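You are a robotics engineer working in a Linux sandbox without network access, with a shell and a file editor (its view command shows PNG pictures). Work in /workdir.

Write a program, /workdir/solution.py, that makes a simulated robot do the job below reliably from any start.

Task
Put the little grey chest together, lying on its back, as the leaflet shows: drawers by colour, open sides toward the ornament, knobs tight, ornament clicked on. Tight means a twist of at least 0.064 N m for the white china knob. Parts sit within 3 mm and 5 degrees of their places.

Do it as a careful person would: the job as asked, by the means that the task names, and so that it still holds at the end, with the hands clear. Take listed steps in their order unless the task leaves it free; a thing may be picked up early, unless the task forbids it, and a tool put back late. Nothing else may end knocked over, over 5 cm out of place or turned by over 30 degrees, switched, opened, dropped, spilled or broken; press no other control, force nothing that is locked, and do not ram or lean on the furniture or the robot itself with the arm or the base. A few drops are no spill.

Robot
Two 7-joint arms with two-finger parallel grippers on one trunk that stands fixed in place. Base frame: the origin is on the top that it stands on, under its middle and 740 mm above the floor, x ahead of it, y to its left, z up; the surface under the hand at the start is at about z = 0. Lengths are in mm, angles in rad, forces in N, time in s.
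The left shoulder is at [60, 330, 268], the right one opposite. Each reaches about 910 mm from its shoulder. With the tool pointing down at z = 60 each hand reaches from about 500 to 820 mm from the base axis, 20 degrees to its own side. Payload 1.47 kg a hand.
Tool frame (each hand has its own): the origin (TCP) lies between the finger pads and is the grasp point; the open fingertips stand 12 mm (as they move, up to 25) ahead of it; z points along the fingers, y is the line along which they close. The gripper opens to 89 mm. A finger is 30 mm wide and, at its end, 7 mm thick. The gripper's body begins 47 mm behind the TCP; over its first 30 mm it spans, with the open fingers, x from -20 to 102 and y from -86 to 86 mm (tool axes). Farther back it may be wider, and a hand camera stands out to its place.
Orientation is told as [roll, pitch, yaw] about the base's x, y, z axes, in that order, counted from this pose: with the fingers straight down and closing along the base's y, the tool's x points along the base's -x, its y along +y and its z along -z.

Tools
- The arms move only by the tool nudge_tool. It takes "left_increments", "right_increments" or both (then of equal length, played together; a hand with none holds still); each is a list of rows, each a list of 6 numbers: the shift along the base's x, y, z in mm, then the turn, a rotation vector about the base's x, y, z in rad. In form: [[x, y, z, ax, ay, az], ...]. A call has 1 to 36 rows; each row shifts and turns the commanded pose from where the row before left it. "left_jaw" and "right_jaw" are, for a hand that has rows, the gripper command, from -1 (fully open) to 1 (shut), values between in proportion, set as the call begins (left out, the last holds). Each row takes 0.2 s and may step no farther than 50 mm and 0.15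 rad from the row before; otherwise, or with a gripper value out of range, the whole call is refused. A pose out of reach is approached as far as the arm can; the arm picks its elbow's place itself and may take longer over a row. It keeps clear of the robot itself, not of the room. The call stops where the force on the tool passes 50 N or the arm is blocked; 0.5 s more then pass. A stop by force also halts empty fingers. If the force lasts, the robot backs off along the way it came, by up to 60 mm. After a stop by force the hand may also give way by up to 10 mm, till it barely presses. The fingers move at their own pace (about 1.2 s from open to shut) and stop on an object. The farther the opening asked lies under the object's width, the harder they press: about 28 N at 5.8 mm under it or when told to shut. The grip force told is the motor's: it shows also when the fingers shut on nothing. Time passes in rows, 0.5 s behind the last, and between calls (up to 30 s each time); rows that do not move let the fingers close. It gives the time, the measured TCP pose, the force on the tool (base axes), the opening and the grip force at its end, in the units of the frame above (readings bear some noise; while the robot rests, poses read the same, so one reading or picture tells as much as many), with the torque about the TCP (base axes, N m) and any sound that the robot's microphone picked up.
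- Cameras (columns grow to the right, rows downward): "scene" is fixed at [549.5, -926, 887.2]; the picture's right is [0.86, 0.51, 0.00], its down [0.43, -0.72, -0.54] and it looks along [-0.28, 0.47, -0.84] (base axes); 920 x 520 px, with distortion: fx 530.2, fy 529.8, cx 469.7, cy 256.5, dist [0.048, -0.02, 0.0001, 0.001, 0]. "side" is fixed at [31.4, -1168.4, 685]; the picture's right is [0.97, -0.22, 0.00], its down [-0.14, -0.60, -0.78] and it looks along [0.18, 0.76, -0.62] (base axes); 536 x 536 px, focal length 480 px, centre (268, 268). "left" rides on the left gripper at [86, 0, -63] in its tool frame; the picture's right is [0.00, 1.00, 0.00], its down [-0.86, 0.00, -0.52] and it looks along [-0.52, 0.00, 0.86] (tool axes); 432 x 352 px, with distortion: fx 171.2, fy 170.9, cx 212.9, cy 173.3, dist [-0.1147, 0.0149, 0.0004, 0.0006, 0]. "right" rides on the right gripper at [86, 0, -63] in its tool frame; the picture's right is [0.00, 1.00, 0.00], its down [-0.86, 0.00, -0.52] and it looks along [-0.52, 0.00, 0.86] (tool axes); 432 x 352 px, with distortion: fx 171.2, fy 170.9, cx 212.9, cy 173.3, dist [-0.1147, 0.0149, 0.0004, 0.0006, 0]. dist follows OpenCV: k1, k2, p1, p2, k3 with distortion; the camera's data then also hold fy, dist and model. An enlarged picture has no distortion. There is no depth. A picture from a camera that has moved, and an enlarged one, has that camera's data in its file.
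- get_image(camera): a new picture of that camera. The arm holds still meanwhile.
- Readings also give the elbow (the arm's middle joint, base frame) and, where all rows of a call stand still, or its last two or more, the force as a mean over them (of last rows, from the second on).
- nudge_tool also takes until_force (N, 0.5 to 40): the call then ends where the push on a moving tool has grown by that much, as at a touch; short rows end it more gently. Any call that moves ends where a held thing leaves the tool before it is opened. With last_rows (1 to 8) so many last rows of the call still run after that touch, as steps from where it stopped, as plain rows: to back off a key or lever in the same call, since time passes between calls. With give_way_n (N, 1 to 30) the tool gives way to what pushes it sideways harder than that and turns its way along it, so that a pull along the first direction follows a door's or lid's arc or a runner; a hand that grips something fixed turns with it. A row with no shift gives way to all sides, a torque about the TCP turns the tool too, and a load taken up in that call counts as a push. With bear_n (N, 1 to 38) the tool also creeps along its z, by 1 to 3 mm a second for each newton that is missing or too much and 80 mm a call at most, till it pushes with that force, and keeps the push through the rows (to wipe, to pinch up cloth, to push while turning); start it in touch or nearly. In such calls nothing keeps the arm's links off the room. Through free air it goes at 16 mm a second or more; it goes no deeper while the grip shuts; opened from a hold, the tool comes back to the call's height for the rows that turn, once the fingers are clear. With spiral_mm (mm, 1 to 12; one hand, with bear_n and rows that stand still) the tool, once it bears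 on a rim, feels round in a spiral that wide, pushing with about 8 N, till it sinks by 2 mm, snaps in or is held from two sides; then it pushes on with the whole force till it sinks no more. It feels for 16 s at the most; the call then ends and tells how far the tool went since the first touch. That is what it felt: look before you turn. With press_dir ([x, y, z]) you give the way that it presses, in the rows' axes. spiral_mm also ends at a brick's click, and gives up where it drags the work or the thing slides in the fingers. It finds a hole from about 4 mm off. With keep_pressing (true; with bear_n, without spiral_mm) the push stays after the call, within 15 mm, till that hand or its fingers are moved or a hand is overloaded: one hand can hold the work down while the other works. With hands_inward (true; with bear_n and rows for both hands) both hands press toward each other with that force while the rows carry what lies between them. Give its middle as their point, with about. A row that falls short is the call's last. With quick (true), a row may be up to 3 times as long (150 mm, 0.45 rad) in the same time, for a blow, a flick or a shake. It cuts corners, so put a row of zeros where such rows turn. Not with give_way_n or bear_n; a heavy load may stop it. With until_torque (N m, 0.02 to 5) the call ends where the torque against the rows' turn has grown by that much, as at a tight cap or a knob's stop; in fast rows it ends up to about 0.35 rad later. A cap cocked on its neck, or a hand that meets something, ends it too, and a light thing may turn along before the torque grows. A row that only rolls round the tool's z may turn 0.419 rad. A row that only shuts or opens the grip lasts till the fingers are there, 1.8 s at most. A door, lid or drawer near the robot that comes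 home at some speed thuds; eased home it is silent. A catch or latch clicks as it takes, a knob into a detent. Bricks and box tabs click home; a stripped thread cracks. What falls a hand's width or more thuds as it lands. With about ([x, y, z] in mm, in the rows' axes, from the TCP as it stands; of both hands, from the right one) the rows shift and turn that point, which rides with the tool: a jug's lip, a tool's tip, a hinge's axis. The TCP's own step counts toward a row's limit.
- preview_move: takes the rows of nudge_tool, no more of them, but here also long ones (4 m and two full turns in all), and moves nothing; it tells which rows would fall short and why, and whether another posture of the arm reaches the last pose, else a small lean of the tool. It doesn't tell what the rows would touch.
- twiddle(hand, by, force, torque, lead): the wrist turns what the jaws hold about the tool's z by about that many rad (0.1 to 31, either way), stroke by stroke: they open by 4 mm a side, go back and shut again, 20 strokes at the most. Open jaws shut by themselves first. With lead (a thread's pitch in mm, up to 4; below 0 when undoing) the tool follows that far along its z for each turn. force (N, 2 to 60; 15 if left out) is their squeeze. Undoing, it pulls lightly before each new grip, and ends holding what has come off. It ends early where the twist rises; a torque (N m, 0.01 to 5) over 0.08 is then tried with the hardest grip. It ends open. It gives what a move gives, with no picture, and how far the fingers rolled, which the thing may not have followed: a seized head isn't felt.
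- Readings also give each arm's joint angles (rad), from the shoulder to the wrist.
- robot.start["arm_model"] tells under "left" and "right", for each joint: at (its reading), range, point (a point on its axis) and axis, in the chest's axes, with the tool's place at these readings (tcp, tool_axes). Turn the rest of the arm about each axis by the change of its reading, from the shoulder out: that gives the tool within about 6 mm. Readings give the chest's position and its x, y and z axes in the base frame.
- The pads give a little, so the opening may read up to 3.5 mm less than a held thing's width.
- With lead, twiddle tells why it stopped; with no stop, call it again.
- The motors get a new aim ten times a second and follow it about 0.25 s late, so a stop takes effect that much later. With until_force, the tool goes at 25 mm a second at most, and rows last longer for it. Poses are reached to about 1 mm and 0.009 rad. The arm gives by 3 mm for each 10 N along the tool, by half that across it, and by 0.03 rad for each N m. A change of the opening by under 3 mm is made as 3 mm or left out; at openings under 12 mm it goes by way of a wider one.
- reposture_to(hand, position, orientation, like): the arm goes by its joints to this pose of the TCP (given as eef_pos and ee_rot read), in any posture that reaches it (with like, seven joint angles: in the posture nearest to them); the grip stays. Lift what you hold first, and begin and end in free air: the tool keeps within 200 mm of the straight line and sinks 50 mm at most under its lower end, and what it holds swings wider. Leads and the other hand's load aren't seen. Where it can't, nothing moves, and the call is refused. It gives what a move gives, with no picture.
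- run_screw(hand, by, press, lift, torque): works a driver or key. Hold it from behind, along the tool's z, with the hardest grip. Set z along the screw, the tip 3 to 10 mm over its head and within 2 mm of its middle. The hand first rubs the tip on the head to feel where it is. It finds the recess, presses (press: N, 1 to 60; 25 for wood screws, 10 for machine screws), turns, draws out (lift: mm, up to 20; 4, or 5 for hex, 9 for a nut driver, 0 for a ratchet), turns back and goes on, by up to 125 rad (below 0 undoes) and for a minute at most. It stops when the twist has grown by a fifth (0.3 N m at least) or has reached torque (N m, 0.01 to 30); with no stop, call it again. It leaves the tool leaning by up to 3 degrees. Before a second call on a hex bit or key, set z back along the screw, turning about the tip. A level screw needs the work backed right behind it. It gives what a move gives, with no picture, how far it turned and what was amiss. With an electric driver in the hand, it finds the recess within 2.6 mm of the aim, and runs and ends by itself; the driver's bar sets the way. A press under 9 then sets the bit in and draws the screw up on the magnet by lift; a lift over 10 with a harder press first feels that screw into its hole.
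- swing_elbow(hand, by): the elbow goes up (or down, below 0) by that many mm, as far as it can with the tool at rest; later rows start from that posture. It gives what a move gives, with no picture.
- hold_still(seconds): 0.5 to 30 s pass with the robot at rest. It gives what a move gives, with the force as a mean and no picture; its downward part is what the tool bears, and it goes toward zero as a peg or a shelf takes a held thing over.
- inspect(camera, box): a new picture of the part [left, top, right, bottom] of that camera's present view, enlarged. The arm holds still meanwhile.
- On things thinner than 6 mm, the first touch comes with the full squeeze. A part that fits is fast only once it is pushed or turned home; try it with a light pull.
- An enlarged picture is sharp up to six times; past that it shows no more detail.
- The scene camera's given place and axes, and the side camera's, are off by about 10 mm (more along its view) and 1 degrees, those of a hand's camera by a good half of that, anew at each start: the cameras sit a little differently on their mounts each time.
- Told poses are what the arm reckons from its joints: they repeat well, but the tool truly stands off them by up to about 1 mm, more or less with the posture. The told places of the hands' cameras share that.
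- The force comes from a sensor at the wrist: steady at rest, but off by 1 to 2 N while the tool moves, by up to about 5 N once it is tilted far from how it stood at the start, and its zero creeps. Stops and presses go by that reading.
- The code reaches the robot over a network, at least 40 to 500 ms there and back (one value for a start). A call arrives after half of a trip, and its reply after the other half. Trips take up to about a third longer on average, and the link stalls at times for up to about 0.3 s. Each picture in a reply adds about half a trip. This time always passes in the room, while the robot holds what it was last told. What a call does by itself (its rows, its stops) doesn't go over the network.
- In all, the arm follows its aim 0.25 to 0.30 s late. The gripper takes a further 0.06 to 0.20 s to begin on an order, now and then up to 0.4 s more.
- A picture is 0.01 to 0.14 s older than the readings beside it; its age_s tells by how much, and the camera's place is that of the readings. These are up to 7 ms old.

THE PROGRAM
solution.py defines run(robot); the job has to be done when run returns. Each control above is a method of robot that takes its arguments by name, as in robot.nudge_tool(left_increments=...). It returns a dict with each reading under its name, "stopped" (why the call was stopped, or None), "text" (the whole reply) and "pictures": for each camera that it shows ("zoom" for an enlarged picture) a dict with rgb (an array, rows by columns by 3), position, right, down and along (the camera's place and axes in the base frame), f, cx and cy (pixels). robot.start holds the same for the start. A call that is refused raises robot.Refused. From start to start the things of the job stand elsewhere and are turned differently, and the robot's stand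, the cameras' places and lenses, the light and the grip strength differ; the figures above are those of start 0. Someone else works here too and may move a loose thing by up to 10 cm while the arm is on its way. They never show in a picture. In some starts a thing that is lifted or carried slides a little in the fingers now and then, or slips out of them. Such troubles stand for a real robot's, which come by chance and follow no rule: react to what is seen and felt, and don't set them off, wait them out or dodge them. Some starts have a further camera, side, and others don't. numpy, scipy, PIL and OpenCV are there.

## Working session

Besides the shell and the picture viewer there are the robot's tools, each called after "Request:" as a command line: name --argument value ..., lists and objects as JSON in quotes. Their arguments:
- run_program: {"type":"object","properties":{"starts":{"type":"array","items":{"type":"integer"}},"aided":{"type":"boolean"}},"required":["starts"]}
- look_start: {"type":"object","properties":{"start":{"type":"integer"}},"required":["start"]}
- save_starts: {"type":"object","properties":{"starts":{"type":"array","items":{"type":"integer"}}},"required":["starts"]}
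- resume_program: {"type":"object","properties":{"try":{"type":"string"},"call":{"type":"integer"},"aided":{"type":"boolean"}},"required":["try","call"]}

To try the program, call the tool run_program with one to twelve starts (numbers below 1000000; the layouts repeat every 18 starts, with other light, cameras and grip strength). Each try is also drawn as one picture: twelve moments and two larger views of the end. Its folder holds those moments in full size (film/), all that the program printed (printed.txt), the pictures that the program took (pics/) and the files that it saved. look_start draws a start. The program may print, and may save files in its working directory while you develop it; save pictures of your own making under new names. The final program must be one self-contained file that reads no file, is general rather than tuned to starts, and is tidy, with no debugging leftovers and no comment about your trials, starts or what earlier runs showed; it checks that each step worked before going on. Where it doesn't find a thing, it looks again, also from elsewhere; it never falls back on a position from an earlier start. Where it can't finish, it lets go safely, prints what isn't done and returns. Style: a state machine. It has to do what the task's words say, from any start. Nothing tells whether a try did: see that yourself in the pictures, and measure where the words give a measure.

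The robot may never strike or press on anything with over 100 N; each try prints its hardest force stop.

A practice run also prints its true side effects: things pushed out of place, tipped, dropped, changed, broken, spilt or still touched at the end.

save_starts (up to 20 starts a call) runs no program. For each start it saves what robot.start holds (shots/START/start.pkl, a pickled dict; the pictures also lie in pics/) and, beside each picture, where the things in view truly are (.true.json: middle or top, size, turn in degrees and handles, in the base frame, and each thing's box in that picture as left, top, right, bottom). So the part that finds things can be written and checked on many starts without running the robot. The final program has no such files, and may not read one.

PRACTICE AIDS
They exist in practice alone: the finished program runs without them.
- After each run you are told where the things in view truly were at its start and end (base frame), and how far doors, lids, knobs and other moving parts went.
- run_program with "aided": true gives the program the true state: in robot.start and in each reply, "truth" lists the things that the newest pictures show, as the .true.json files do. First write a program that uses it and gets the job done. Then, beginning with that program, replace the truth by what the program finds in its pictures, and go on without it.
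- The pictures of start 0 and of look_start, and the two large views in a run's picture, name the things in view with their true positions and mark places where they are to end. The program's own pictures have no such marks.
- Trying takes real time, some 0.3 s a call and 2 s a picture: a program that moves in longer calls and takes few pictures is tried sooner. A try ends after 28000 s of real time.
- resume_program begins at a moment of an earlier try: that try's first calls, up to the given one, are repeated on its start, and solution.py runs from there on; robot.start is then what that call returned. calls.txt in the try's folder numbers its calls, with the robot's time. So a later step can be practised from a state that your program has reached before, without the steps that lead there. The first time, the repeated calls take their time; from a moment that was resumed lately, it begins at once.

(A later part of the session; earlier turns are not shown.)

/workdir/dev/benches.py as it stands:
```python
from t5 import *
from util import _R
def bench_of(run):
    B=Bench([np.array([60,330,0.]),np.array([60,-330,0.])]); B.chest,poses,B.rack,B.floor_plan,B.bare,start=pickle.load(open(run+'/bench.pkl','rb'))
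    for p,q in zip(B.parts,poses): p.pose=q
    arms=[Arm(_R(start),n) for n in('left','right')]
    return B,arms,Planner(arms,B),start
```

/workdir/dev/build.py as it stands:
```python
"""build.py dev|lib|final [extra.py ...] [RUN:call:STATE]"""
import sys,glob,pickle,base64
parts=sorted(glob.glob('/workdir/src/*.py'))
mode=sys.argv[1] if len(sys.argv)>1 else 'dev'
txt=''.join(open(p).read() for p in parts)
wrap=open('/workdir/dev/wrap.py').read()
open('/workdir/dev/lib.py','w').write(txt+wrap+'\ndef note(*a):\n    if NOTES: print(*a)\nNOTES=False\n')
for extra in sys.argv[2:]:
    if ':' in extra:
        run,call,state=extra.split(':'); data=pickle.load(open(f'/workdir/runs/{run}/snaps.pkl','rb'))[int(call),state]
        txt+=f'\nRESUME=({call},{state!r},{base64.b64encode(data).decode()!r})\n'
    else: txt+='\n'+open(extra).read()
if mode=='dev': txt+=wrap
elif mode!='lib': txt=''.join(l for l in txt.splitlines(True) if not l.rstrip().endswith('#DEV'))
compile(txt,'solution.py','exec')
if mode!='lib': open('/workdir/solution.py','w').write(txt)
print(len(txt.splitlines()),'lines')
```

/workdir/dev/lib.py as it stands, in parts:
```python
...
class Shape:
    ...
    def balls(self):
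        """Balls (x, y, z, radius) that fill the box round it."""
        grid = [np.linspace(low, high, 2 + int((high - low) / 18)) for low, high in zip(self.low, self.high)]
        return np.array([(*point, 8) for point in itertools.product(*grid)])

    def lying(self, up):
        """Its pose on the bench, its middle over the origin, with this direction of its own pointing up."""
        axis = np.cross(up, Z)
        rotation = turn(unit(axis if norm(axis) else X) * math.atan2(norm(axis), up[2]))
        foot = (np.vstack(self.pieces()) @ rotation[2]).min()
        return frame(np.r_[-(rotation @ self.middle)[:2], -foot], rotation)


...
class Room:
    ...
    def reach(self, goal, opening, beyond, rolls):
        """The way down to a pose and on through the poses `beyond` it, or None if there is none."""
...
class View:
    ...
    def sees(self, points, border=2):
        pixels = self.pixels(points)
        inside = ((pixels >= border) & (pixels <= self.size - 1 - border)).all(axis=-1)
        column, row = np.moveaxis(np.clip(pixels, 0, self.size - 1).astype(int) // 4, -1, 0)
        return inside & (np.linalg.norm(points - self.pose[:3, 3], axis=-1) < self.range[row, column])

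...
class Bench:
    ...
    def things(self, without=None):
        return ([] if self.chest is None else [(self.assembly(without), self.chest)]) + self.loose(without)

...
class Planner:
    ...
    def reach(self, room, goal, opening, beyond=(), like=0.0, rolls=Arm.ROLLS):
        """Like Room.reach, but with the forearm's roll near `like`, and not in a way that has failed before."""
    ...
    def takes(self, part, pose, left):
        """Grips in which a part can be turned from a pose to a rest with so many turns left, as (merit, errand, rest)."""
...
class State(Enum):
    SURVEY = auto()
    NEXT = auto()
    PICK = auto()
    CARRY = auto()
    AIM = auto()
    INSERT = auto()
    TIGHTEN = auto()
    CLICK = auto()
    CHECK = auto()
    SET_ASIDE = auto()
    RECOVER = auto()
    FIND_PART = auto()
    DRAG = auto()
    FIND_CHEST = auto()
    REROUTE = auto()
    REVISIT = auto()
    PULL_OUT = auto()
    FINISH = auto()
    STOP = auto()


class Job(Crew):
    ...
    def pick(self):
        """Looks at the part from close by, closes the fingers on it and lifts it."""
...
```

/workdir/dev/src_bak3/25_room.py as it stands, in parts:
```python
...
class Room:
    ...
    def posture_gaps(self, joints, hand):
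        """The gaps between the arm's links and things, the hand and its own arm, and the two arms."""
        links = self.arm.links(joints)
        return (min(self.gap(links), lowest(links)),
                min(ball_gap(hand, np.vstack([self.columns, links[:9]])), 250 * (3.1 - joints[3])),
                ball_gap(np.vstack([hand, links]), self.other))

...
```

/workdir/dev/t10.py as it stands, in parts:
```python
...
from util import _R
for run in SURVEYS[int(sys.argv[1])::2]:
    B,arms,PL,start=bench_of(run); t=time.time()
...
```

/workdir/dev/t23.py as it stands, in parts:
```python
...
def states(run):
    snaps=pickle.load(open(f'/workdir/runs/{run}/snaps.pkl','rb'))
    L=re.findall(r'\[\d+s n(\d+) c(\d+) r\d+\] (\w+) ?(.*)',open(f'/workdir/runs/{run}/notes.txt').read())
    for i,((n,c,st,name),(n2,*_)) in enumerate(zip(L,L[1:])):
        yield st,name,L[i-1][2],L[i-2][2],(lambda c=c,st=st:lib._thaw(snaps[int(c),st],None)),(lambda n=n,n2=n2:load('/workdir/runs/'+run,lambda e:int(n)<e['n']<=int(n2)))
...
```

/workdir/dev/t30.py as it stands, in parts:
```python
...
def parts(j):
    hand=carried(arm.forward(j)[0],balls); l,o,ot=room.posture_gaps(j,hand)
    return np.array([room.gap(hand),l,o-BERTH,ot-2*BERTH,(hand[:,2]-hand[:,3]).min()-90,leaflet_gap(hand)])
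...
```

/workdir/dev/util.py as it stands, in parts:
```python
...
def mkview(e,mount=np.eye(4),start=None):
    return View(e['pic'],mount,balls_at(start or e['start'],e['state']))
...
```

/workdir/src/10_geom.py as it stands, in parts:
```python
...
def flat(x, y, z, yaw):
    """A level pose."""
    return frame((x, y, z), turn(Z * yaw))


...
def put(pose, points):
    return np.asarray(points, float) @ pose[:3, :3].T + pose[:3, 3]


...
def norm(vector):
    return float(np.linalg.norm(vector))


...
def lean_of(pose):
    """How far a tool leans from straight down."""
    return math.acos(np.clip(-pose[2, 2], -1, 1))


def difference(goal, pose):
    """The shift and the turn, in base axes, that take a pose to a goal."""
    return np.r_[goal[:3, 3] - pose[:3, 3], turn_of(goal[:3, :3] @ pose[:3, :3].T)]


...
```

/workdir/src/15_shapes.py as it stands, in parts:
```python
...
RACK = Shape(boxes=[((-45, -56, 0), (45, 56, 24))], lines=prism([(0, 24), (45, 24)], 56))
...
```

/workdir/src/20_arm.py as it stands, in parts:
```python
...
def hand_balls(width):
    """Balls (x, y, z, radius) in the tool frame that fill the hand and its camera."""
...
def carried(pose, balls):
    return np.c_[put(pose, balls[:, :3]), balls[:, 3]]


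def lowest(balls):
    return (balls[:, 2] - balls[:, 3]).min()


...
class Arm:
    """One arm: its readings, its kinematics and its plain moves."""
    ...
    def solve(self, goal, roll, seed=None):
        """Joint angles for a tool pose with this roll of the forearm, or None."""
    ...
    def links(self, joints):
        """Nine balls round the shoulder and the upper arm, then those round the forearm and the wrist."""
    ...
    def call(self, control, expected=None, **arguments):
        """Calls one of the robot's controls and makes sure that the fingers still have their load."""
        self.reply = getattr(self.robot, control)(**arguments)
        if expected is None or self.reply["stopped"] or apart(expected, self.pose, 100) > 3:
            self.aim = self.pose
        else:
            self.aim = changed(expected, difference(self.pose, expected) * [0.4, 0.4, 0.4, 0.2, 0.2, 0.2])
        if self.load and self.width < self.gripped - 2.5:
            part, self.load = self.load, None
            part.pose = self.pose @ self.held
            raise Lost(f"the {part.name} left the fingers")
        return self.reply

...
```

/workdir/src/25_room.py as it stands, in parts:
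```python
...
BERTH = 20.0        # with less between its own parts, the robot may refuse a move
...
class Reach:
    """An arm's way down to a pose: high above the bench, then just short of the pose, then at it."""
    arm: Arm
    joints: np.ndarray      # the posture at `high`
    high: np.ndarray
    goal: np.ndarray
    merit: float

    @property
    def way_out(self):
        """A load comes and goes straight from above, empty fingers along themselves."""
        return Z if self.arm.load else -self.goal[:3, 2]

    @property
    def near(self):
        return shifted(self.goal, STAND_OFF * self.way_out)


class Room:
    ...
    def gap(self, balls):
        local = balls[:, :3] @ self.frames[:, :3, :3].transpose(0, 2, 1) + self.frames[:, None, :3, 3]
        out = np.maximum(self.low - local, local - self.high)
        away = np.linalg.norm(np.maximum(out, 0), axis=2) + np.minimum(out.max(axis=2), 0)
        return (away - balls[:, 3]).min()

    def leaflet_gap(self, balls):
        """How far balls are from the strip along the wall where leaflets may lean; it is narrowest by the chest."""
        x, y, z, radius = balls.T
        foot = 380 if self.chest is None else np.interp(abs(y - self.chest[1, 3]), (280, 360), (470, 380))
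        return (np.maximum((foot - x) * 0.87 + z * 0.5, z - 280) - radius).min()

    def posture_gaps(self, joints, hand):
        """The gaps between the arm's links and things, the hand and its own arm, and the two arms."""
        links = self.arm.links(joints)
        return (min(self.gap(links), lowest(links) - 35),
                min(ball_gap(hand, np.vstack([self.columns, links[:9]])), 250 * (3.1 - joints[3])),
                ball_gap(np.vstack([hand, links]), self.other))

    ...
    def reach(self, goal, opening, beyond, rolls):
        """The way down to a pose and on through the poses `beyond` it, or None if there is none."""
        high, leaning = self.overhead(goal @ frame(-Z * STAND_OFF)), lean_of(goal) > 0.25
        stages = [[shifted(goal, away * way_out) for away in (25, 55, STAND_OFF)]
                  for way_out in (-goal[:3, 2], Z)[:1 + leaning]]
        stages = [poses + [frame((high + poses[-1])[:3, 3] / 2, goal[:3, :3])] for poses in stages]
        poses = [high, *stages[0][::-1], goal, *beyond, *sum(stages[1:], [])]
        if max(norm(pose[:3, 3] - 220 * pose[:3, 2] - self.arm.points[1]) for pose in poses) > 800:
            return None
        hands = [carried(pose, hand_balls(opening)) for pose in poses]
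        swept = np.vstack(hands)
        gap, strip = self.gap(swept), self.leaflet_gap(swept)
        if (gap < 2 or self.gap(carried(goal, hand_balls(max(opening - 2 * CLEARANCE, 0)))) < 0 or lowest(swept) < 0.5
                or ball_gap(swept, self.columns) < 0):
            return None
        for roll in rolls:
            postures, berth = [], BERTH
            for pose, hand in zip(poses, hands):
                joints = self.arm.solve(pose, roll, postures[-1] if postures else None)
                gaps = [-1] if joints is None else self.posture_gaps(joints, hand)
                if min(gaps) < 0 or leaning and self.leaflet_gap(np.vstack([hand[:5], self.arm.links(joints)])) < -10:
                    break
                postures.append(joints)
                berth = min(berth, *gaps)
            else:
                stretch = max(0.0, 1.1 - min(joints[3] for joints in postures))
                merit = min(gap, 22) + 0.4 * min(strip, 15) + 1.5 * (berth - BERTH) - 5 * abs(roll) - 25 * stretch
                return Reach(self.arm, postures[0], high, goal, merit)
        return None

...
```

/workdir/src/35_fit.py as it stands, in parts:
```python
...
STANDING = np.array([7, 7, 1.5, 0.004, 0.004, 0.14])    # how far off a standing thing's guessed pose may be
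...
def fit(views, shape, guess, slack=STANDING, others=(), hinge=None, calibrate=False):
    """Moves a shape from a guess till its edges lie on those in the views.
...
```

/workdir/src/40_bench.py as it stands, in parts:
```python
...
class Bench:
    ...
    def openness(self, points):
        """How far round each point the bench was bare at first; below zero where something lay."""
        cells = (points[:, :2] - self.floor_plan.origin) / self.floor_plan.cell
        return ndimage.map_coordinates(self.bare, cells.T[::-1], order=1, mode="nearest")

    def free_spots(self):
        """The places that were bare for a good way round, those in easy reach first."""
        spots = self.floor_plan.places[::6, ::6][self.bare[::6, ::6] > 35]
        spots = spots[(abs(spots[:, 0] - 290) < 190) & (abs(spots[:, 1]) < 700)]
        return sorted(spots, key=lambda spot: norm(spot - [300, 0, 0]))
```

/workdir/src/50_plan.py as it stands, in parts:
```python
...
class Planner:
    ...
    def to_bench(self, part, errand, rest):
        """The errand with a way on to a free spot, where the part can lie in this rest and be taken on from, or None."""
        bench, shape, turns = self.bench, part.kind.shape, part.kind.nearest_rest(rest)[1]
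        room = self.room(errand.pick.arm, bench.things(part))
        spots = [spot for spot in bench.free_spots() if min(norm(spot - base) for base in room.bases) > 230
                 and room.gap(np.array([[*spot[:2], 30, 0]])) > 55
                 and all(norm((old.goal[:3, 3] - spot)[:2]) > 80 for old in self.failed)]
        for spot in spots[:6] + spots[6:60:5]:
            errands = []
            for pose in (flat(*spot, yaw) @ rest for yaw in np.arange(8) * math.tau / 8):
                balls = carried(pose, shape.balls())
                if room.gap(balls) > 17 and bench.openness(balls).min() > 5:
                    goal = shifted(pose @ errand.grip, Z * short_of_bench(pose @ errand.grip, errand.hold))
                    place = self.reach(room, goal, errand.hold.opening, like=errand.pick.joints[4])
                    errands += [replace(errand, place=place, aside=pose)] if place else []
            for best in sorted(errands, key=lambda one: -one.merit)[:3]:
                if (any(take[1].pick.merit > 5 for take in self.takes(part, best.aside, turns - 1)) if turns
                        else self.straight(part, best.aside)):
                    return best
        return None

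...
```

```bash
cd /workdir/dev && (python t10.py 0 > /tmp/t10a.txt 2>&1 & python t10.py 1 > /tmp/t10b.txt 2>&1; wait); cat /tmp/t10a.txt /tmp/t10b.txt
```

```text
18 (371,-373) r12/28 r21/28 r28/28 r21/28 r28/28[102,-208 l0.80]>r28/28 r28/28 r28/28 r12*/28 r-35/28 r28/28 r28/28 r28/28[141,-430 l0.55]>r28/28 r28/28 r28/28 r28/28 r28/28  t19
20 (289,209) r21/28v r21/28 r28/28 l28/28 l28/28[140,471 l0.30]>l28/28 l24/15*v l28/28 l28/28 l-4/13 l28/28 l28/28 r28/28 l28/28v l28/28 r28/28 l28/28v  t12
22 (322,-251) r21/28 r21/28 r28/28 r28/28 l26'/28v[112,-217 l0.30]>r28/28 l28/28v[429,-93 l0.00]>r28/28 l28/28v[345,-40 l0.00]>r28/27 l28/28vv l28/28 r28/28 r28/25[185,-365 l0.80]>r28/28 r28/28[219,-493 l0.30]>r28/28 r28/28 r15*/28 r28/28 r28/28  t27
24 (320,-399) r21/28 r21/28 r28/28 r28/4 l28/28v[221,-240 l0.00]>r28/28 r28/28 r28/9* l28/28v[106,-172 l0.00]>r28/28 r6/28 r27/15 r28/28 r28/28 r28/3 r28/28 r28/28[120,-463 l0.55]>r28/28 r28/28  t15
26 (324,-245) r21/28 r21/28 r28/28 l28/28v l21/25v r27/28 l28/28v r28/28 r28/28 r12/28[152,-386 l0.55]>l28/28v r28/28 r28/28[166,-452 l0.55]>r28/28 r28/28 r15*/28 r28/28[273,-404 l0.30]>r28/28 r9/28  t29
28 (310,32) r21/28 r21/28 r28/28 l28/28 r28/28v l26/28v l28/28 l20/28 l-3/28 r28/28[89,-46 l0.30]>l28/28v l28/28 l28/28 l28/28 r27/28 l24'/26'vv[31,-111 l0.30]>l28/28 r28/28  t32
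Traceback (most recent call last):
  File "/workdir/dev/t10.py", line 15, in <module>
    try: e=PL.errand(p)
           ~~~~~~~~~^^^
  File "/workdir/dev/lib.py", line 1397, in errand
    errand = self.straight(part, part.pose)
  File "/workdir/dev/lib.py", line 1344, in straight
    pick = lean_of(pose @ grip) < part.kind.steepest[0] and self.reach(room, pose @ grip, hold.opening)
                   ~~~~~^~~~~~
ValueError: matmul: Input operand 0 does not have enough dimensions (has 0, gufunc core with signature (n?,k),(k,m?)->(n?,m?) requires 1)
19 (289,203) r20/28v r21/28 r28/28 l28/28 l15*/15* l24/28v l28/28 l17/28 l19/15*v l28/28 l28/28 l15*/28 l20/28 r26'/26'v[92,219 l0.30]>l28/28v r28/28v r16/28  t11
21 (270,201) r21/28v r21/28 r28/28 l28/28 l28/28[219,373 l0.30]>r28/28 l28/28v l28/28 l10*/15*v l6/15*vv l28/28 l25/28 l28/28 l28/28 r27/28v r28/28vv l23/18'v[158,-236 l0.30]>l22/28  t9
23 (289,28) r21/28v r21/28 r28/28 l28/28 r28/28v l23/28v l28/28 l28/23'[215,329 l0.80]>l28/28 l-1/28 l28/28 l28/28 l28/28 l28/28 r28/28 l28/18v[193,-319 l0.30]>r28/28 l28/28v  t25
25 (354,123) r21/28v r21/28 r28/28 l25/28 l28/28[192,323 l0.80]>l28/28 l28/28 l28/28[275,346 l0.30]>l28/28 l28/28[179,441 l0.55]>l28/28 l0/28 l28/28 l28/28 l28/28 l28/28 l28/28 r15/28 l25/28v  t19
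27 (310,-23) r21/28 r21/28 r28/28 r27/28 r12/28 l28/28v r28/28v r28/28 l7/28v l27/28 r15*/28 l28/28v l28/28 l28/28 l11/28 r15*/28v  t6
29 (320,86) r15/28 r21/28 r28/28 l28/28 r28/28v l27/28v l21/28 r21/28v l17/28v r28/28 l28/28v l28/28 r28/28 l28/28v r6*/28 r28/24'[159,-414 l0.55]>l28/28v  t6
31 (263,-243) r21/10 r21/-2 r28/27 r28/25 r28/28 l28/28v l14/21 l28/28v l18/28 r21/28 r28/28 r28/28[264,-431 l0.30]>r28/28 r9/23'[148,-386 l0.55]>l28/21v r13/28[62,-426 l0.55]>l28/28v r28/28 r28/28  t26
33 (307,-65) r22/28 r21/28 r28/28 r28/28 l28/28v l28/28 r28/28v r28/28 l1/28v r12*/28 l21/28v l28/28 l28/28[217,-331 l0.30]>r28/28v l28/28v l28/28 r18/28  t26
35 (389,50) r21/28v r21/28 r28/28 l19/28 r28/28v l23/28v l28/28 l24/24'[203,284 l0.80]>r28/28v l-9/27v l28/28 r28/28 l28/28v l28/28 l28/28 l28/28 r17/-1*[69,-233 l0.80]>l28/28v  t16
```

```bash
cd /workdir && grep -B6 "close 0.[45]" runs/022_start45/notes.txt | head -12 | cut -c1-150; sed -i 's/for run in SURVEYS\[int(sys.argv\[1\])::2\]:/for run in [r for r in SURVEYS if not r.endswith("30")][int(sys.argv[1])::2]:/' dev/t10.py; mv src src_new; cp -r dev/src_bak3 src; python dev/build.py lib; rm -r src; mv src_new src; cd dev; (python t10.py 0 > /tmp/t10a0.txt 2>&1 & python t10.py 1 > /tmp/t10b0.txt 2>&1; wait); cd ..; python dev/build.py lib; cd dev;  (python t10.py 0 > /tmp/t10a.txt 2>&1 & python t10.py 1 > /tmp/t10b.txt 2>&1; wait); for f in a0 b0; do cat /tmp/t10$f.txt; done | sort > /tmp/o.txt; cat /tmp/t10a.txt /tmp/t10b.txt | sort > /tmp/n.txt; python - <<'EOF'
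import re
for a,b in zip(open('/tmp/o.txt'),open('/tmp/n.txt')):
    A=re.findall(r'[lr]-?\d+\S*/\S+(?: l\d\S+)?',a); B=re.findall(r'[lr]-?\d+\S*/\S+(?: l\d\S+)?',b)
    print(a[:14],a.count('>'),b.count('>'),[(x,y) for x,y in zip(A,B) if x!=y], 'NONE' in b, 'X' in b)
EOF
```

```text
   find blue drawer [(0.7, 0.61, 284, [0.0, 1.0, 0.0]), (0.69, 0.55, 174, [0.0, -1.0, 0.0]), (0.68, 0.57, 215, [0.0, 0.0, 1.0]), (0.66, 0.49, 200, [-1
   found [159. 336.  24.] [0. 1. 0.]
[554s n312 c312 r510] PICK blue drawer
   errand left [-0.06 -0.41 -0.08  2.39  0.    1.7   0.06] 28 8 True [159. 336.  24.]
   seen 0.52 91 [4.69  0.227 0.    0.    0.    0.018]
   find blue drawer [(0.62, 0.48, 79, [0.0, 1.0, 0.0])]
   close 0.42 372 [-0.345 -0.426 -0.134 -0.002  0.     0.003]
--
   find blue drawer [(0.69, 0.69, 306, [0.0, 1.0, 0.0]), (0.68, 0.56, 224, [0.0, -1.0, 0.0]), (0.68, 0.64, 223, [0.0, 0.0, 1.0]), (0.65, 0.51, 214, [-
   found [164. 337.  24.] [0. 1. 0.]
[580s n327 c327 r536] PICK blue drawer
   errand left [-0.06 -0.39 -0.09  2.38  0.    1.7   0.06] 28 8 True [164. 337.  24.]
2022 lines
2058 lines
18 (371,-373)  2 2 [('r-6/27v', 'r12/28'), ('r8/27', 'r21/28'), ('r21/17', 'r21/28'), ("r23/26'[102,-208 l0.55]>r28/28", 'r28/28[102,-208 l0.80]>r28/28'), ('r28/4', 'r28/28'), ('r12*/27', 'r12*/28'), ('r-6/28', 'r-35/28'), ('r20/21', 'r28/28'), ('r28/6', 'r28/28')] False False
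19 (289,203) r 2 1 [('l28/15*v l28/28', 'l19/15*v l28/28'), ('l28/28', 'l28/28 l15*/28'), ("r24'/24'vv[45,111 l0.30]>l28/28v", 'l20/28'), ('l20/28', "r26'/26'v[92,219 l0.30]>l28/28v"), ("r26'/26'v[92,219 l0.30]>l28/28v", 'r28/28v'), ('r28/28v', 'r16/28')] False False
20 (289,209) r 1 1 [('l28/28 l3/13', 'l28/28'), ('l28/28 l28/28', 'l-4/13 l28/28'), ('r28/28 l28/28v', 'l28/28'), ('l28/28', 'r28/28 l28/28v'), ('r28/28 l28/28v', 'l28/28')] False False
21 (270,201) r 2 2 [('l10*/15*v l28/15*vv', 'l10*/15*v l6/15*vv'), ("r28/28vv l24/18'v[158,-236", "r28/28vv l23/18'v[158,-236")] False False
22 (322,-251)  5 5 [('r-3/28', 'r21/28'), ('r11/28', 'r21/28'), ('l0.30]>r28/28v l28/28v[429,-93', 'l0.30]>r28/28 l28/28v[429,-93'), ('l0.00]>r28/28v l28/28v[345,-40', 'l0.00]>r28/28 l28/28v[345,-40')] False False
23 (289,28) r2 2 2 [('l0.80]>l28/28 l28/28', 'l0.80]>l28/28'), ('l28/28 l28/28', 'l-1/28 l28/28'), ('r28/28 l28/18v[193,-319', 'l28/28'), ('l0.30]>r28/28 l28/28v', 'r28/28 l28/18v[193,-319')] False False
24 (320,-399)  3 3 [('r-10/28', 'r21/28'), ('r4/28', 'r21/28'), ('r25/28', 'r28/28'), ('r28/22', 'r28/28'), ('r28/9*v l28/28v[106,-172', 'r28/9* l28/28v[106,-172'), ('r17/24', 'r6/28'), ('r26/15', 'r27/15'), ('r10/28', 'r28/28'), ('r28/24', 'r28/28'), ('r28/28[120,-463 l0.55]>r28/27', 'r28/28[120,-463 l0.55]>r28/28')] False False
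25 (354,123) r 3 3 [('l0.55]>l28/28 l27/28', 'l0.55]>l28/28 l0/28'), ('l28/28 l28/28', 'l28/28'), ('l25/28', 'r15/28 l25/28v')] False False
26 (324,-245)  3 3 [('r7/28', 'r21/28'), ('r25/28 l28/28v', 'r28/28 l28/28v'), ('r27/28v l28/28v', 'r27/28 l28/28v'), ('r9/28v', 'r9/28')] False False
27 (310,-23) r 0 0 [('r28/28 l28/28', 'r28/28 l7/28v'), ('l28/28', 'l11/28')] False False
28 (310,32) r2 1 2 [('r28/28', "r27/28 l24'/26'vv[31,-111"), ('r15*/28vv', 'l0.30]>l28/28')] False False
29 (320,86) r2 1 1 [('r21/28', 'r15/28'), ('r21/28v l24/28v', 'r21/28v l17/28v')] False False
31 (263,-243)  3 3 [('r5/10', 'r21/10'), ('r18/-2', 'r21/-2'), ('l28/28', 'l18/28')] False False
32 (328,219) r 1 1 [("l21/28 l28/26'[125,417", "l21/28 l28/24'[125,417"), ('l0.55]>r28/28 l28/28', 'l0.55]>r24/28 l17/28v')] False False
33 (307,-65) r 1 1 [('r12/28', 'r22/28')] False False
34 (358,-274)  3 3 [('r4/28', 'r16/28'), ('r17/28', 'r21/28'), ('r13/28 l12/25vv', 'r13/28'), ('r28/28v', 'r15*/15*'), ('r25/28', 'r28/28v'), ('r28/28', 'r25/28'), ('r12*/28v[161,-391 l0.30]>r28/28', 'r28/28'), ('r14*/28', 'r9/28[161,-391 l0.55]>r28/28'), ('r15/28', 'r14*/28'), ('r28/28[152,-453 l0.55]>r28/28', 'r15/28'), ('r10/28', 'r28/28[152,-453 l0.55]>r28/28'), ('l-16/28v[202,-313 l0.30]>r28/28v', 'r10/28'), ('r28/28', 'l-16/28v[202,-313 l0.30]>r28/28')] False False
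35 (389,50) r2 2 2 [("l28/28 l26/24'[203,284", "l28/28 l24/24'[203,284"), ('l0.80]>r28/28v l17/27v', 'l0.80]>r28/28v'), ('l28/28', 'l-9/27v l28/28')] False False
```

```bash
cd /workdir/dev && cat > t44.py <<'EOF'
from t23 import *
for run in ['024_start1','024_start6','024_start8','024_start10','024_start11','024_start14']:
    k=0
    for st,name,p1,p2,J,es in states(run):
        if st=='FIND_PART' and 'divider' in name and k<3:
            J=J(); es=es(); B=J['bench']; M={a.name:a.mount for a in J['arms']}
            V=[mkview(e,M[e['cam']] if 'cam' in e else M['left']) for e in es]
            V=[v for v in V if v.sees(put(B.rack,RACK.middle)[None])[0]]
            if len(V)<3: continue
            k+=1
            oth=[t for t in B.things(J['part']) if t[0] is not RACK]
            f=fit(V,RACK,B.rack,STANDING*[1.5,1.5,.3,1,1,1],oth)
            print(run,name,len(V),round(f.support,2),f.count,difference(f.pose,B.rack).round(2),flush=True)
EOF
cat load.py | head -40; timeout 500 python t44.py
```

```text
import sys,json,glob,re,os; sys.path.insert(0,'/workdir/dev')
import numpy as np, cv2
from scipy.spatial.transform import Rotation
def load(run, only=None):
    """list of dict(n,cam,kind,pic,state,truth,kw) for each picture of a logged run"""
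    files=sorted([f for f in glob.glob(run+'/pics/*.png') if not os.path.basename(f).startswith('000_')],key=lambda f:int(os.path.basename(f).split('_')[0]))
    out=[];state=None;i=0
    for l in open(run+'/log.jsonl'):
        d=json.loads(l);r=d['reply']
        if d['name']=='start': start=r; state=r; continue
        if 'left_eef_pos' in r: state=r
        for c,p in (r.get('pictures') or {}).items():
            if i>=len(files): break
            f=files[i];i+=1
            e=dict(n=d['n'],cam=d['kw']['camera'],kind=c,state=state,truth=r.get('truth'),kw=d['kw'],file=f,start=start,pic=dict(p))
            if only is None or only(e): e['pic']['rgb']=cv2.imread(f)[...,::-1].copy(); out.append(e)
    return out
def toolpose(state,h):
    T=np.eye(4);T[:3,:3]=Rotation.from_euler('xyz',state[h+'_ee_rot']).as_matrix()*[-1,1,-1];T[:3,3]=state[h+'_eef_pos'];return T
SURVEYS=sorted(glob.glob('/workdir/runs/01[45]_start*'),key=lambda s:int(s.split('start')[1]))
def alltruth(es):
    T={}
    for e in es:
        for t in e['truth'] or []: T[(t['name'],round(t['centre'][0]/9),round(t['centre'][1]/9))]=t
    return list(T.values())
024_start1 long divider 10 0.55 401 [-2.63  4.24  0.38 -0.   -0.   -0.01]
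024_start1 right short divider 10 0.33 553 [-15.04 -10.47  -0.82   0.     0.    -0.02]
024_start1 right short divider 10 0.33 552 [-15.   -10.33  -0.76   0.     0.    -0.02]
024_start6 long divider 10 0.44 369 [13.26 -3.78 -0.1   0.    0.   -0.02]
024_start6 long divider 3 0.73 42 [-3.61  5.08 -0.01 -0.   -0.   -0.01]
024_start6 right short divider 8 0.63 351 [ 1.14 -4.24 -0.2  -0.   -0.   -0.  ]
024_start8 long divider 10 0.43 505 [ 7.45 10.62  0.1  -0.   -0.   -0.01]
024_start8 long divider 8 0.55 253 [ 1.34 -5.17 -0.2   0.   -0.    0.  ]
024_start8 right short divider 11 0.41 771 [ 1.49 -5.61  0.13  0.    0.    0.02]
024_start10 long divider 18 0.44 793 [-0.85  5.98  0.25  0.    0.   -0.01]
024_start10 right short divider 10 0.47 571 [-9.12 -3.77 -0.2  -0.    0.   -0.01]
024_start10 right short divider 10 0.43 531 [-2.14 -5.   -0.81 -0.    0.01 -0.03]
024_start11 long divider 9 0.58 333 [-12.69   4.59   0.54   0.    -0.    -0.  ]
024_start11 long divider 22 0.66 838 [-12.45  -5.05   0.63  -0.    -0.    -0.  ]
024_start11 long divider 9 0.58 329 [-11.83   4.73   0.61   0.    -0.    -0.01]
024_start14 long divider 10 0.56 441 [-2.45  5.85 -0.01  0.    0.   -0.  ]
024_start14 long divider 10 0.59 424 [-2.58  4.15  0.05 -0.   -0.   -0.03]
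024_start14 long divider 10 0.63 435 [-3.44  3.83  0.14 -0.   -0.   -0.04]
```

```bash
cd /workdir/dev && (timeout 560 python t42.py 0 drawer > /tmp/a.txt 2>&1 & timeout 560 python t42.py 1 board > /tmp/b.txt 2>&1; wait); cat /tmp/a.txt /tmp/b.txt
```

```text
18 | r NONE[373, -62]d8 | r l28>1r28>0r28 | r r-7*>0r28 | r r15*>0r28 | r l24>0r28 | r r8*>0r28  t11
20 | r l15>1r19>0l28 | r l25>0r28 | r l11>1l24>0r28 | r l28>0l28 | r l21>0r28 | r l0>1l26>0r28  t11
22 | r l24>0r28 | r l21>1r5>0r28 | r r15>1l26>0r28 | r r28>1l6>0r28 | r r8*>0r28 | r l28>0l28  t13
24 | r r17>0r28 | r l28>1l26>0r28 | r r17>1l26>0r28 | r r15*>0r28 | r l20>1l26>0r28 | r l26>0r28  t12
26 | r r23>1l10>0l28 | r r-16*>0r9 | r NONE[363, -98]d6 | r l28>0l28 | r l9>0l28 | r l26>0r28  t14
28 | r l13>1r19>0l18 | r r6>1r24>0l18 | r NONE[374, 168]d4 | r NONE[345, 261]d7 | r l28>1l21>0l28 | r r24>0l18  t13
32 | r l-4>0l28 | r NONE[181, 353]d7 | r l4>0l28 | r l28>1l13*>0r23 | r r12>1r23>0l28 | r l26>1r14>0l23  t21
34 | r NONE[265, -74]d6 | r r13>0r28 | r l28>1r26>0r28 | r l28>0r28 | r l20>0r28 | r l24>0r28  t13
19 | ou l-1>1l28>0l28 | fl l18>1l28>0l28 | le l10>0l28 | fl l22>2l22>2l22>2l22>2l22>2l22>2| fl l16>2l22>2l22>2l22>2l22>2l22>2 t98
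21 | ou NONE[453, -65]d5 | fl l28>1r27>0r28 | le l14>0r28 | fl l18>2l18>2l18>2l18>2l18>2l18>2| fl l28>2l18>2l18>2l18>2l18>2l18>2 t106
23 | ou NONE[491, -211]d5 | fl r28>1l28>0l28 | le l-9>1r26>0r28 | fl r28>2r18>2r18>2r18>2r18>2r18>2| fl r8>2r18>2r18>2r18>2r18>2r18>2 t65
25 | ou NONE[478, -161]d5 | fl r-13>1l28>0l28 | le r16>0l28 | fl r9>2l28>2l28>2l28>2l28>2l28>2| fl r-5>2l28>1r26>0r28  t43
27 | ou r-3>1r28>0r28 | fl r19>1r15*>0r12>0r28 | le r16>0r28 | fl r-9>2l14>2l14>2l14>2l14>2l14>2| fl r28>2l11>1r5>0l28  t31
29 | ou r-5>1l26>0l28 | fl r-13>1l26>0l28 | le r16>0l28 | fl l17>2l28>2l28>2l28>2l28>2l28>2| fl l28>1r26>0l28  t27
31 | ou r-2>1l28>0l28 | fl r10>1l28>0l28 | le r0*>0l28 | fl r13>1r26>0l28 | fl NONE[357, -396]d6  t9
33 | ou r-2>1r12>0r12>0l28 | fl r28>1r12>0r12>0l28 | le l11>0l28 | fl r24>1r4>0l28 | fl r28>1r4>0l28  t23
35 | ou NONE[481, -228]d5 | fl r19>1l28>0r28 | le r16>0r28 | fl r4>1r4>0r28 | fl l-8>1r15*>0l28  t22
```

```bash
cd /workdir && cat > /tmp/e2.py <<'EOF'
from dev.ed import *
sub('25_room.py','lowest(links) - 35)','lowest(links))',
'''    merit: float

    @property
    def way_out''','''    merit: float
    swept: np.ndarray       # balls round the hand's body and the links, all along the way

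    @property
    def way_out''',
'''            postures, berth = [], BERTH
            for pose, hand in zip(poses, hands):
                joints = self.arm.solve(pose, roll, postures[-1] if postures else None)
                gaps = [-1] if joints is None else self.posture_gaps(joints, hand)
                if min(gaps) < 0 or leaning and self.leaflet_gap(np.vstack([hand[:5], self.arm.links(joints)])) < -10:
                    break
                postures.append(joints)
                berth = min(berth, *gaps)
''','''            postures, bodies, berth = [], [], BERTH
            for pose, hand in zip(poses, hands):
                joints = self.arm.solve(pose, roll, postures[-1] if postures else None)
                if joints is None:
                    break
                postures.append(joints)
                bodies.append(np.vstack([hand[:5], self.arm.links(joints)]))
                berth = min(berth, *self.posture_gaps(joints, hand))
                if berth < 0 or leaning and self.leaflet_gap(bodies[-1]) < -10:
                    break
''','return Reach(self.arm, postures[0], high, goal, merit)','return Reach(self.arm, postures[0], high, goal, merit, np.vstack(bodies))')
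sub('40_bench.py','''    def free_spots(self):''','''    def bare_under(self, balls):
        """Whether the bench was bare under those of these balls that hang low."""
        low = balls[balls[:, 2] - balls[:, 3] < 65]
        return (self.openness(low) > 0.4 * low[:, 3]).all()

    def free_spots(self):''')
sub('50_plan.py','errands += [replace(errand, place=place, aside=pose)] if place else []',
'''if place and bench.bare_under(place.swept):
                        errands.append(replace(errand, place=place, aside=pose))''')
EOF
python /tmp/e2.py; python dev/build.py lib; cd dev; (timeout 560 python t42.py 0 board > /tmp/a.txt 2>&1 & timeout 560 python t42.py 1 board > /tmp/b.txt 2>&1; wait); cat /tmp/a.txt /tmp/b.txt
```

```text
2067 lines
18 | ou NONE[482, -682]d5 | fl r19>1r28>0r28 | le r14>0r28 | fl r23>2l28>2l28>2l28>2l28>2l28>2| fl r24>2l28>2l28>2l28>2l28>2l28>2 t28
20 | ou NONE[492, -28]d5 | fl NONE[385, 83]d6 | le l-2*>1r28>0l28 | fl l21>2l28>2l28>2l28>2l28>2l28>2| fl r3>2l28>2l28>2l28>2l28>2l28>2 t115
22 | ou NONE[474, -538]d5 | fl r28>1l28>0r28 | le r0*>0r28 | fl r0>1r8>0r18 | fl r11>1r25>0r28  t12
24 | ou NONE[494, -660]d5 | fl r26>1l28>0r20 | le r14>0r14 | fl r11>2l18>2l18>2l18>2l18>2l18>2| fl r28>2l18>2l18>2l18>2l18>2l18>2 t32
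26 | ou NONE[438, -434]d5 | fl | le r12>0l28 | fl r28>1r15*>0l28 | fl r23>1r26>0r28  t8
28 | ou NONE[449, -208]d5 | fl NONE[369, -120]d2 | le r10>0l28 | fl l16>1r26>0r-3 | fl l27>1r26>0r-3  t17
32 | ou l1>1r28>0l28 | fl l28>1r28>0l28 | le l12>0r28 | fl l28>2l16>2l16>2l16>2l16>2l16>2| fl l28>2l16>2l16>2l16>2l16>2l16>2 t106
34 | ou NONE[453, -598]d5 | fl NONE[335, -442]d8 | le r3*>0r28 | fl r17>1r28>0r28 | fl r28>1r28>0r28  t9
19 | ou l-1>1l28>0l28 | fl l18>1l28>0l28 | le l10>0l28 | fl l22>2l22>2l22>2l22>2l22>2l22>2| fl l16>2l22>2l22>2l22>2l22>2l22>2 t96
21 | ou NONE[453, -65]d5 | fl l28>1l28>1r28>0r28 | le l14>0r28 | fl l18>2l18>2l18>2l18>2l18>2l18>2| fl l28>2l18>2l18>2l18>2l18>2l18>2 t106
23 | ou NONE[491, -211]d5 | fl r28>1l28>0l28 | le l-9>1r26>0r28 | fl r28>2r18>2r18>2r18>2r18>2r18>2| fl r8>2r18>2r18>2r18>2r18>2r18>2 t66
25 | ou NONE[478, -161]d5 | fl r-13>1l28>0l28 | le r16>0l28 | fl r9>2l28>2l28>2l28>2l28>2l28>2| fl r-5>2l28>2l28>2l28>2l28>2l28>2 t84
27 | ou r-3>1r28>0r28 | fl r19>1r15*>0r12>0r28 | le r16>0r28 | fl r-9>2l14>2l14>2l14>2l14>2l14>2| fl r28>2l14>2l14>2l14>2l14>2l14>2 t47
29 | ou r-5>1l26>0l28 | fl r-13>1l26>0l28 | le r16>0l28 | fl l17>2l28>2l28>2l28>2l28>2l28>2| fl l28>1r26>0l28  t27
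31 | ou r-2>1l28>0l28 | fl r10>1l28>0l28 | le r0*>0l28 | fl r13>1r19>0r28 | fl NONE[357, -396]d6  t12
33 | ou r-2>1r12>0r12>0l28 | fl r28>1r12>0r12>0l28 | le l11>0l28 | fl r24>2r28>2r28>2r28>2r28>2r28>2| fl r28>2r28>2r28>2r28>2r28>2r28>2 t63
35 | ou NONE[481, -228]d5 | fl r19>1l28>0r28 | le r16>0r28 | fl r4>1r4>0r28 | fl l-8>1r15*>0l28  t22
```

```bash
cd /workdir/dev && cat > t45.py <<'EOF'
from benches import *
import collections
np.set_printoptions(suppress=True,precision=2,linewidth=200)
for run in SURVEYS[:3]:
    B,arms,PL,start=bench_of(run); B.parts[0].seated=True; p=B.parts[1]
    p.pose=flat(*B.free_spots()[0],0.3)@p.kind.shape.lying(Y)
    T=sorted(PL.takes(p,p.pose,1),key=lambda t:-t[0])
    print(run,len(T),[(round(m),round(lean_of(p.pose@e.grip),2),round(lean_of(r@e.grip),2),(r@e.grip)[2,3].round(),(r@e.grip)[2,0].round(1)) for m,e,r in T[:10]])
    for m,e,rest in T[:4]:
        room=PL.room(e.pick.arm,B.things(p)); C=collections.Counter()
        spots=[s for s in B.free_spots() if min(norm(s-b) for b in room.bases)>230 and room.gap(np.array([[*s[:2],30,0]]))>55]
        for spot in spots[:6]+spots[6:60:5]:
            for yaw in np.arange(8)*math.tau/8:
                goal=flat(*spot,yaw)@rest@e.grip
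                r=PL.reach(room,goal,e.hold.opening)
                if not r:
                    js=[j for j in (e.pick.arm.solve(goal,ro) for ro in Arm.ROLLS) if j is not None]
                    if not js: C['noik']+=1
                    else:
                        L=[e.pick.arm.links(j) for j in js]
                        C['low' if max(lowest(l) for l in L)<0 else 'leaf' if max(room.leaflet_gap(l) for l in L)<-10 else 'other']+=1
                else: C['ok' if B.bare_under(r.swept) else 'notbare']+=1
        print('  ',e.pick.arm.name,len(spots),dict(C))
EOF
python t45.py
```

```text
/workdir/runs/014_start18 2 [(-3, 0.0, 1.57, 93.0, 1.0), (-3, 0.0, 1.57, 93.0, 1.0)]
   left 50 {'other': 30, 'noik': 59, 'low': 18, 'leaf': 13}
   right 50 {'other': 28, 'low': 21, 'noik': 61, 'leaf': 10}
/workdir/runs/014_start19 0 []
/workdir/runs/014_start20 0 []
```

```bash
cd /workdir/dev && cat > t45.py <<'EOF'
from benches import *
import collections
np.set_printoptions(suppress=True,precision=2,linewidth=200)
for run in SURVEYS[:4]:
    B,arms,PL,start=bench_of(run); B.parts[0].seated=True; p=B.parts[1]
    room=PL.room(arms[0],B.things(p))
    spots=[s for s in B.free_spots() if min(norm(s-b) for b in room.bases)>230 and room.gap(np.array([[*s[:2],30,0]]))>75]
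    p.pose=flat(*spots[0],0.3)@p.kind.shape.lying(Y)
    T=sorted(PL.takes(p,p.pose,1),key=lambda t:-t[0])
    print(run,len(T),[(round(m),round(lean_of(p.pose@e.grip),2),round(lean_of(r@e.grip),2),(r@e.grip)[2,3].round(),(r@e.grip)[2,0].round(1)) for m,e,r in T[:10]])
    for m,e,rest in T[:4]:
        arm=e.pick.arm; room=PL.room(arm,B.things(p)); C=collections.Counter()
        spots=[s for s in B.free_spots() if min(norm(s-b) for b in room.bases)>230 and room.gap(np.array([[*s[:2],30,0]]))>55]
        for spot in spots:
            for yaw in np.arange(8)*math.tau/8:
                goal=flat(*spot,yaw)@rest@e.grip
                r=PL.reach(room,goal,e.hold.opening)
                if not r:
                    js=[j for j in (arm.solve(goal,ro) for ro in Arm.ROLLS) if j is not None]
                    if not js: C['noik']+=1
                    else:
                        h=carried(goal,hand_balls(82)); G=[(j,room.posture_gaps(j,h)) for j in js]
                        if room.gap(h)<2: C['hand']+=1
                        elif max(lowest(arm.links(j)) for j in js)<0: C['low']+=1
                        elif max(g[0] for j,g in G)<0: C['links']+=1
                        elif max(min(g) for j,g in G)<0: C['own']+=1
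                        elif max(room.leaflet_gap(arm.links(j)) for j,g in G if min(g)>0)<-10: C['leaf']+=1
                        else: C['path']+=1
                else: C['ok' if B.bare_under(r.swept) else 'notbare']+=1; last=(spot,yaw,r.joints)
        print('  ',arm.name,len(spots),dict(C))
EOF
python t45.py
```

```text
/workdir/runs/014_start18 2 [(-12, 0.0, 1.57, 93.0, 1.0), (-12, 0.0, 1.57, 93.0, 1.0)]
   left 50 {'path': 29, 'noik': 180, 'hand': 93, 'low': 52, 'leaf': 17, 'links': 19, 'own': 9, 'notbare': 1}
   right 50 {'links': 17, 'low': 14, 'noik': 239, 'hand': 107, 'leaf': 6, 'path': 9, 'own': 8}
/workdir/runs/014_start19 4 [(-3, 0.0, 1.57, 93.0, 1.0), (-3, 0.0, 1.57, 93.0, 1.0), (-27, 0.0, 1.57, 93.0, 1.0), (-27, 0.0, 1.57, 93.0, 1.0)]
   left 119 {'noik': 611, 'hand': 96, 'links': 96, 'leaf': 38, 'own': 23, 'low': 28, 'path': 49, 'ok': 11}
   right 119 {'hand': 79, 'path': 64, 'noik': 402, 'low': 180, 'leaf': 112, 'links': 91, 'own': 12, 'notbare': 12}
   left 119 {'noik': 611, 'hand': 96, 'links': 96, 'leaf': 38, 'own': 23, 'low': 28, 'path': 49, 'ok': 11}
   right 119 {'hand': 79, 'path': 64, 'noik': 402, 'low': 180, 'leaf': 112, 'links': 91, 'own': 12, 'notbare': 12}
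/workdir/runs/014_start20 4 [(-3, 0.0, 1.57, 93.0, 1.0), (-3, 0.0, 1.57, 93.0, 1.0), (-3, 0.0, 1.57, 93.0, 1.0), (-20, 0.0, 1.57, 93.0, 1.0)]
   left 116 {'noik': 592, 'low': 35, 'links': 84, 'hand': 102, 'own': 20, 'notbare': 15, 'leaf': 33, 'path': 47}
   left 116 {'noik': 592, 'low': 35, 'links': 84, 'hand': 102, 'own': 20, 'notbare': 15, 'leaf': 33, 'path': 47}
   right 116 {'noik': 412, 'hand': 79, 'path': 62, 'low': 159, 'links': 84, 'leaf': 103, 'own': 13, 'notbare': 16}
   right 116 {'noik': 412, 'hand': 79, 'path': 62, 'low': 159, 'links': 84, 'leaf': 103, 'own': 13, 'notbare': 16}
/workdir/runs/014_start21 2 [(-3, 0.0, 1.57, 93.0, 1.0), (-3, 0.0, 1.57, 93.0, 1.0)]
   left 120 {'noik': 617, 'hand': 102, 'links': 87, 'leaf': 41, 'path': 57, 'own': 17, 'notbare': 6, 'low': 25, 'ok': 8}
   right 120 {'hand': 91, 'links': 80, 'noik': 425, 'path': 69, 'low': 152, 'own': 12, 'leaf': 113, 'notbare': 18}
```

```bash
cd /workdir && cat dev/slips.py | head -30; for f in runs/01[3-9]*/printed.txt runs/02[0-2]*/printed.txt; do n=$(grep -c "left the fingers" $f); done_=$(grep -c "put together" $f); echo -n "$(basename $(dirname $f)):$done_ "; grep "left the fingers" $f | sed 's/: the / /; s/ left the fingers//' | tr '\n' ';'; echo; done
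```

```text
import json,glob,sys,re,numpy as np
for run in sorted(sum([glob.glob(f'/workdir/runs/{a}*') for a in sys.argv[1:]],[])):
    L=[json.loads(l) for l in open(run+'/log.jsonl')]; out=[]; g=None; ng=0; held=0
    for i,e in enumerate(L):
        r=e['reply']
        for a in('left','right'):
            if e['name']=='nudge_tool' and e['kw'].get(a+'_jaw',0)>=.999 and r.get(a+'_width',0)>3: g=(a,r['clock'],np.array(r[a+'_eef_pos']),r[a+'_width']); ng+=1
        if g and g[0]+'_width' in r:
            a=g[0]
            if e['name']=='twiddle' or (e['name']=='nudge_tool' and e['kw'].get(a+'_jaw',1)<.99): held+=r['clock']-g[1]; g=None
            elif r[a+'_width']<g[3]-2.5:
                out.append(f"grasp#{ng} w{g[3]} t{r['clock']:.0f} dt{r['clock']-g[1]:.1f} heldsum{held:.0f} {e['name']} moved {(np.array(r[a+'_eef_pos'])-g[2]).round()} {r['stopped']} {[l for l in r['text'].splitlines() if 'heard' in l]}"); g=None
    print(run[-11:],ng,*out)
013_start10:0 
014_start18:0 
014_start19:0 
014_start20:0 
014_start21:0 
014_start22:0 
014_start23:0 
014_start24:0 
014_start25:0 
014_start26:0 
015_start27:0 
015_start28:0 
015_start29:0 
015_start30:0 
015_start31:0 
015_start32:0 
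015_start33:0 
015_start34:0 
015_start35:0 
016_start38:0 
016_start42:0 
016_start46:0 
016_start53:0 
017_start46:0 
018_start38:0 
018_start42:0 
018_start46:0 
018_start53:0 
019_start0:0 
019_start3:0 
020_start37:0 PICK yellow drawer;
020_start39:0 
020_start40:0 PICK right short divider;PICK teal drawer;
020_start48:0 PULL_OUT ornament;AIM ornament;PULL_OUT ornament;PULL_OUT ornament;
021_start39:1 
022_start41:1 
022_start43:0 PICK long divider;
022_start44:1 
022_start45:0 CARRY blue drawer;
022_start47:1 
022_start49:1 PICK pink drawer;
022_start50:1 
022_start51:1 
```

```bash
cd /workdir && python dev/slips.py 02[0-2] 024_start6 2>&1 | cut -c1-900; grep -h "left the fingers" runs/016*/notes.txt runs/018*/notes.txt runs/019*/notes.txt 2>/dev/null | head; grep -n "left the fingers" -B3 runs/020_start48/notes.txt | cut -c1-170 | head -30
```

```text
020_start37 27 grasp#5 w56.4 t435 dt1.7 heldsum145 nudge_tool moved [-0. -0. 51.] stopped in row 5 (left hand): the held thing left the tool; the commanded pose is now the measured one []
020_start39 27
020_start40 21 grasp#2 w6.0 t222 dt1.7 heldsum37 nudge_tool moved [-1.  0. 73.] stopped in row 7 (right hand): the held thing left the tool; the commanded pose is now the measured one [] grasp#11 w56.4 t805 dt2.1 heldsum301 nudge_tool moved [-0.  1. 84.] stopped in row 7 (left hand): the held thing left the tool; the commanded pose is now the measured one []
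020_start48 24 grasp#21 w22.0 t2178 dt2.1 heldsum574 nudge_tool moved [ 0. -0. 17.] stopped in row 6 (left hand): the held thing left the tool; the commanded pose is now the measured one [] grasp#22 w22.0 t2240 dt3.0 heldsum574 nudge_tool moved [ 1. -0. 20.] stopped in row 1 (left hand): the held thing left the tool; the commanded pose is now the measured one [] grasp#23 w22.0 t2264 dt2.0 heldsum574 nudge_tool moved [ 1. -1. 17.] stopped in row 6 (left hand): the held thing left the tool; the commanded pose is now the measured one [] grasp#24 w22.0 t2287 dt2.0 heldsum574 nudge_tool moved [ 1. -1. 17.] stopped in row 6 (left hand): the held thing left the tool; the commanded pose is now the measured one []
021_start39 2
022_start41 18
022_start43 1 grasp#1 w6.0 t179 dt2.2 heldsum0 nudge_tool moved [ 0. -0. 84.] stopped in row 7 (right hand): the held thing left the tool; the commanded pose is now the measured one []
022_start44 18
022_start45 8 grasp#8 w56.4 t530 dt4.8 heldsum168 reposture_to moved [ 36. -48. 166.] stopped (right hand): the held thing left the tool; the commanded pose is now the measured one ['heard: thud']
022_start47 18
022_start49 20 grasp#6 w56.8 t405 dt3.4 heldsum117 nudge_tool moved [  1.   2. 162.] stopped in row 4 (left hand): the held thing left the tool; the commanded pose is now the measured one ['heard: thud']
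022_start50 17
022_start51 17
/024_start6 32 grasp#10 w6.0 t1045 dt9.5 heldsum215 reposture_to moved [ 59.  60. 133.] stopped (left hand): the held thing left the tool; the commanded pose is now the measured one ['heard: thud'] grasp#24 w56.4 t2089 dt4.1 heldsum482 nudge_tool moved [ -2.  -1. 162.] stopped in row 4 (right hand): the held thing left the tool; the commanded pose is now the measured one [] grasp#28 w56.4 t2428 dt6.9 heldsum653 reposture_to moved [119. 105. 161.] stopped (left hand): the held thing left the tool; the commanded pose is now the measured one ['heard: thud'] grasp#29 w56.8 t2542 dt8.5 heldsum653 reposture_to moved [  13. -214.  282.] stopped (right hand): the held thing left the tool; the commanded pose is now the measured one ['heard: thud']
449-[2166s n807 c807 r2457] PULL_OUT ornament
450-   press None 0.86 0.86 [-0.4 -0.9  1.1] []
451-   grip 22.0 [-0.41 -0.33  0.23] [ 0.8 -1.3  0.8]
452:!!! PULL_OUT: the ornament left the fingers
--
476-   grip 22.0 [-0.82 -0.6   0.33] [ 2.6 -1.   0.7]
477-[2238s n864 c864 r2524] AIM ornament
478-   held firm 0.85 0.87 55 [1.528 0.277 2.213 0.    0.    0.001] [ 1.503  0.253  2.3    0.    -0.     0.002]
479:!!! AIM: the ornament left the fingers
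--
485-[2252s n873 c873 r2537] PULL_OUT ornament
486-   press None 0.76 0.76 [-0.3 -0.6  1.2] []
487-   grip 22.0 [ 0.1  -0.25  0.03] [-0.3 -1.1  0.7]
488:!!! PULL_OUT: the ornament left the fingers
--
494-[2275s n890 c890 r2556] PULL_OUT ornament
495-   press None 0.76 0.76 [-0.4 -0.6  1. ] []
496-   grip 22.0 [0.31 0.04 0.33] [-0.3 -0.6  0.5]
497:!!! PULL_OUT: the ornament left the fingers
```

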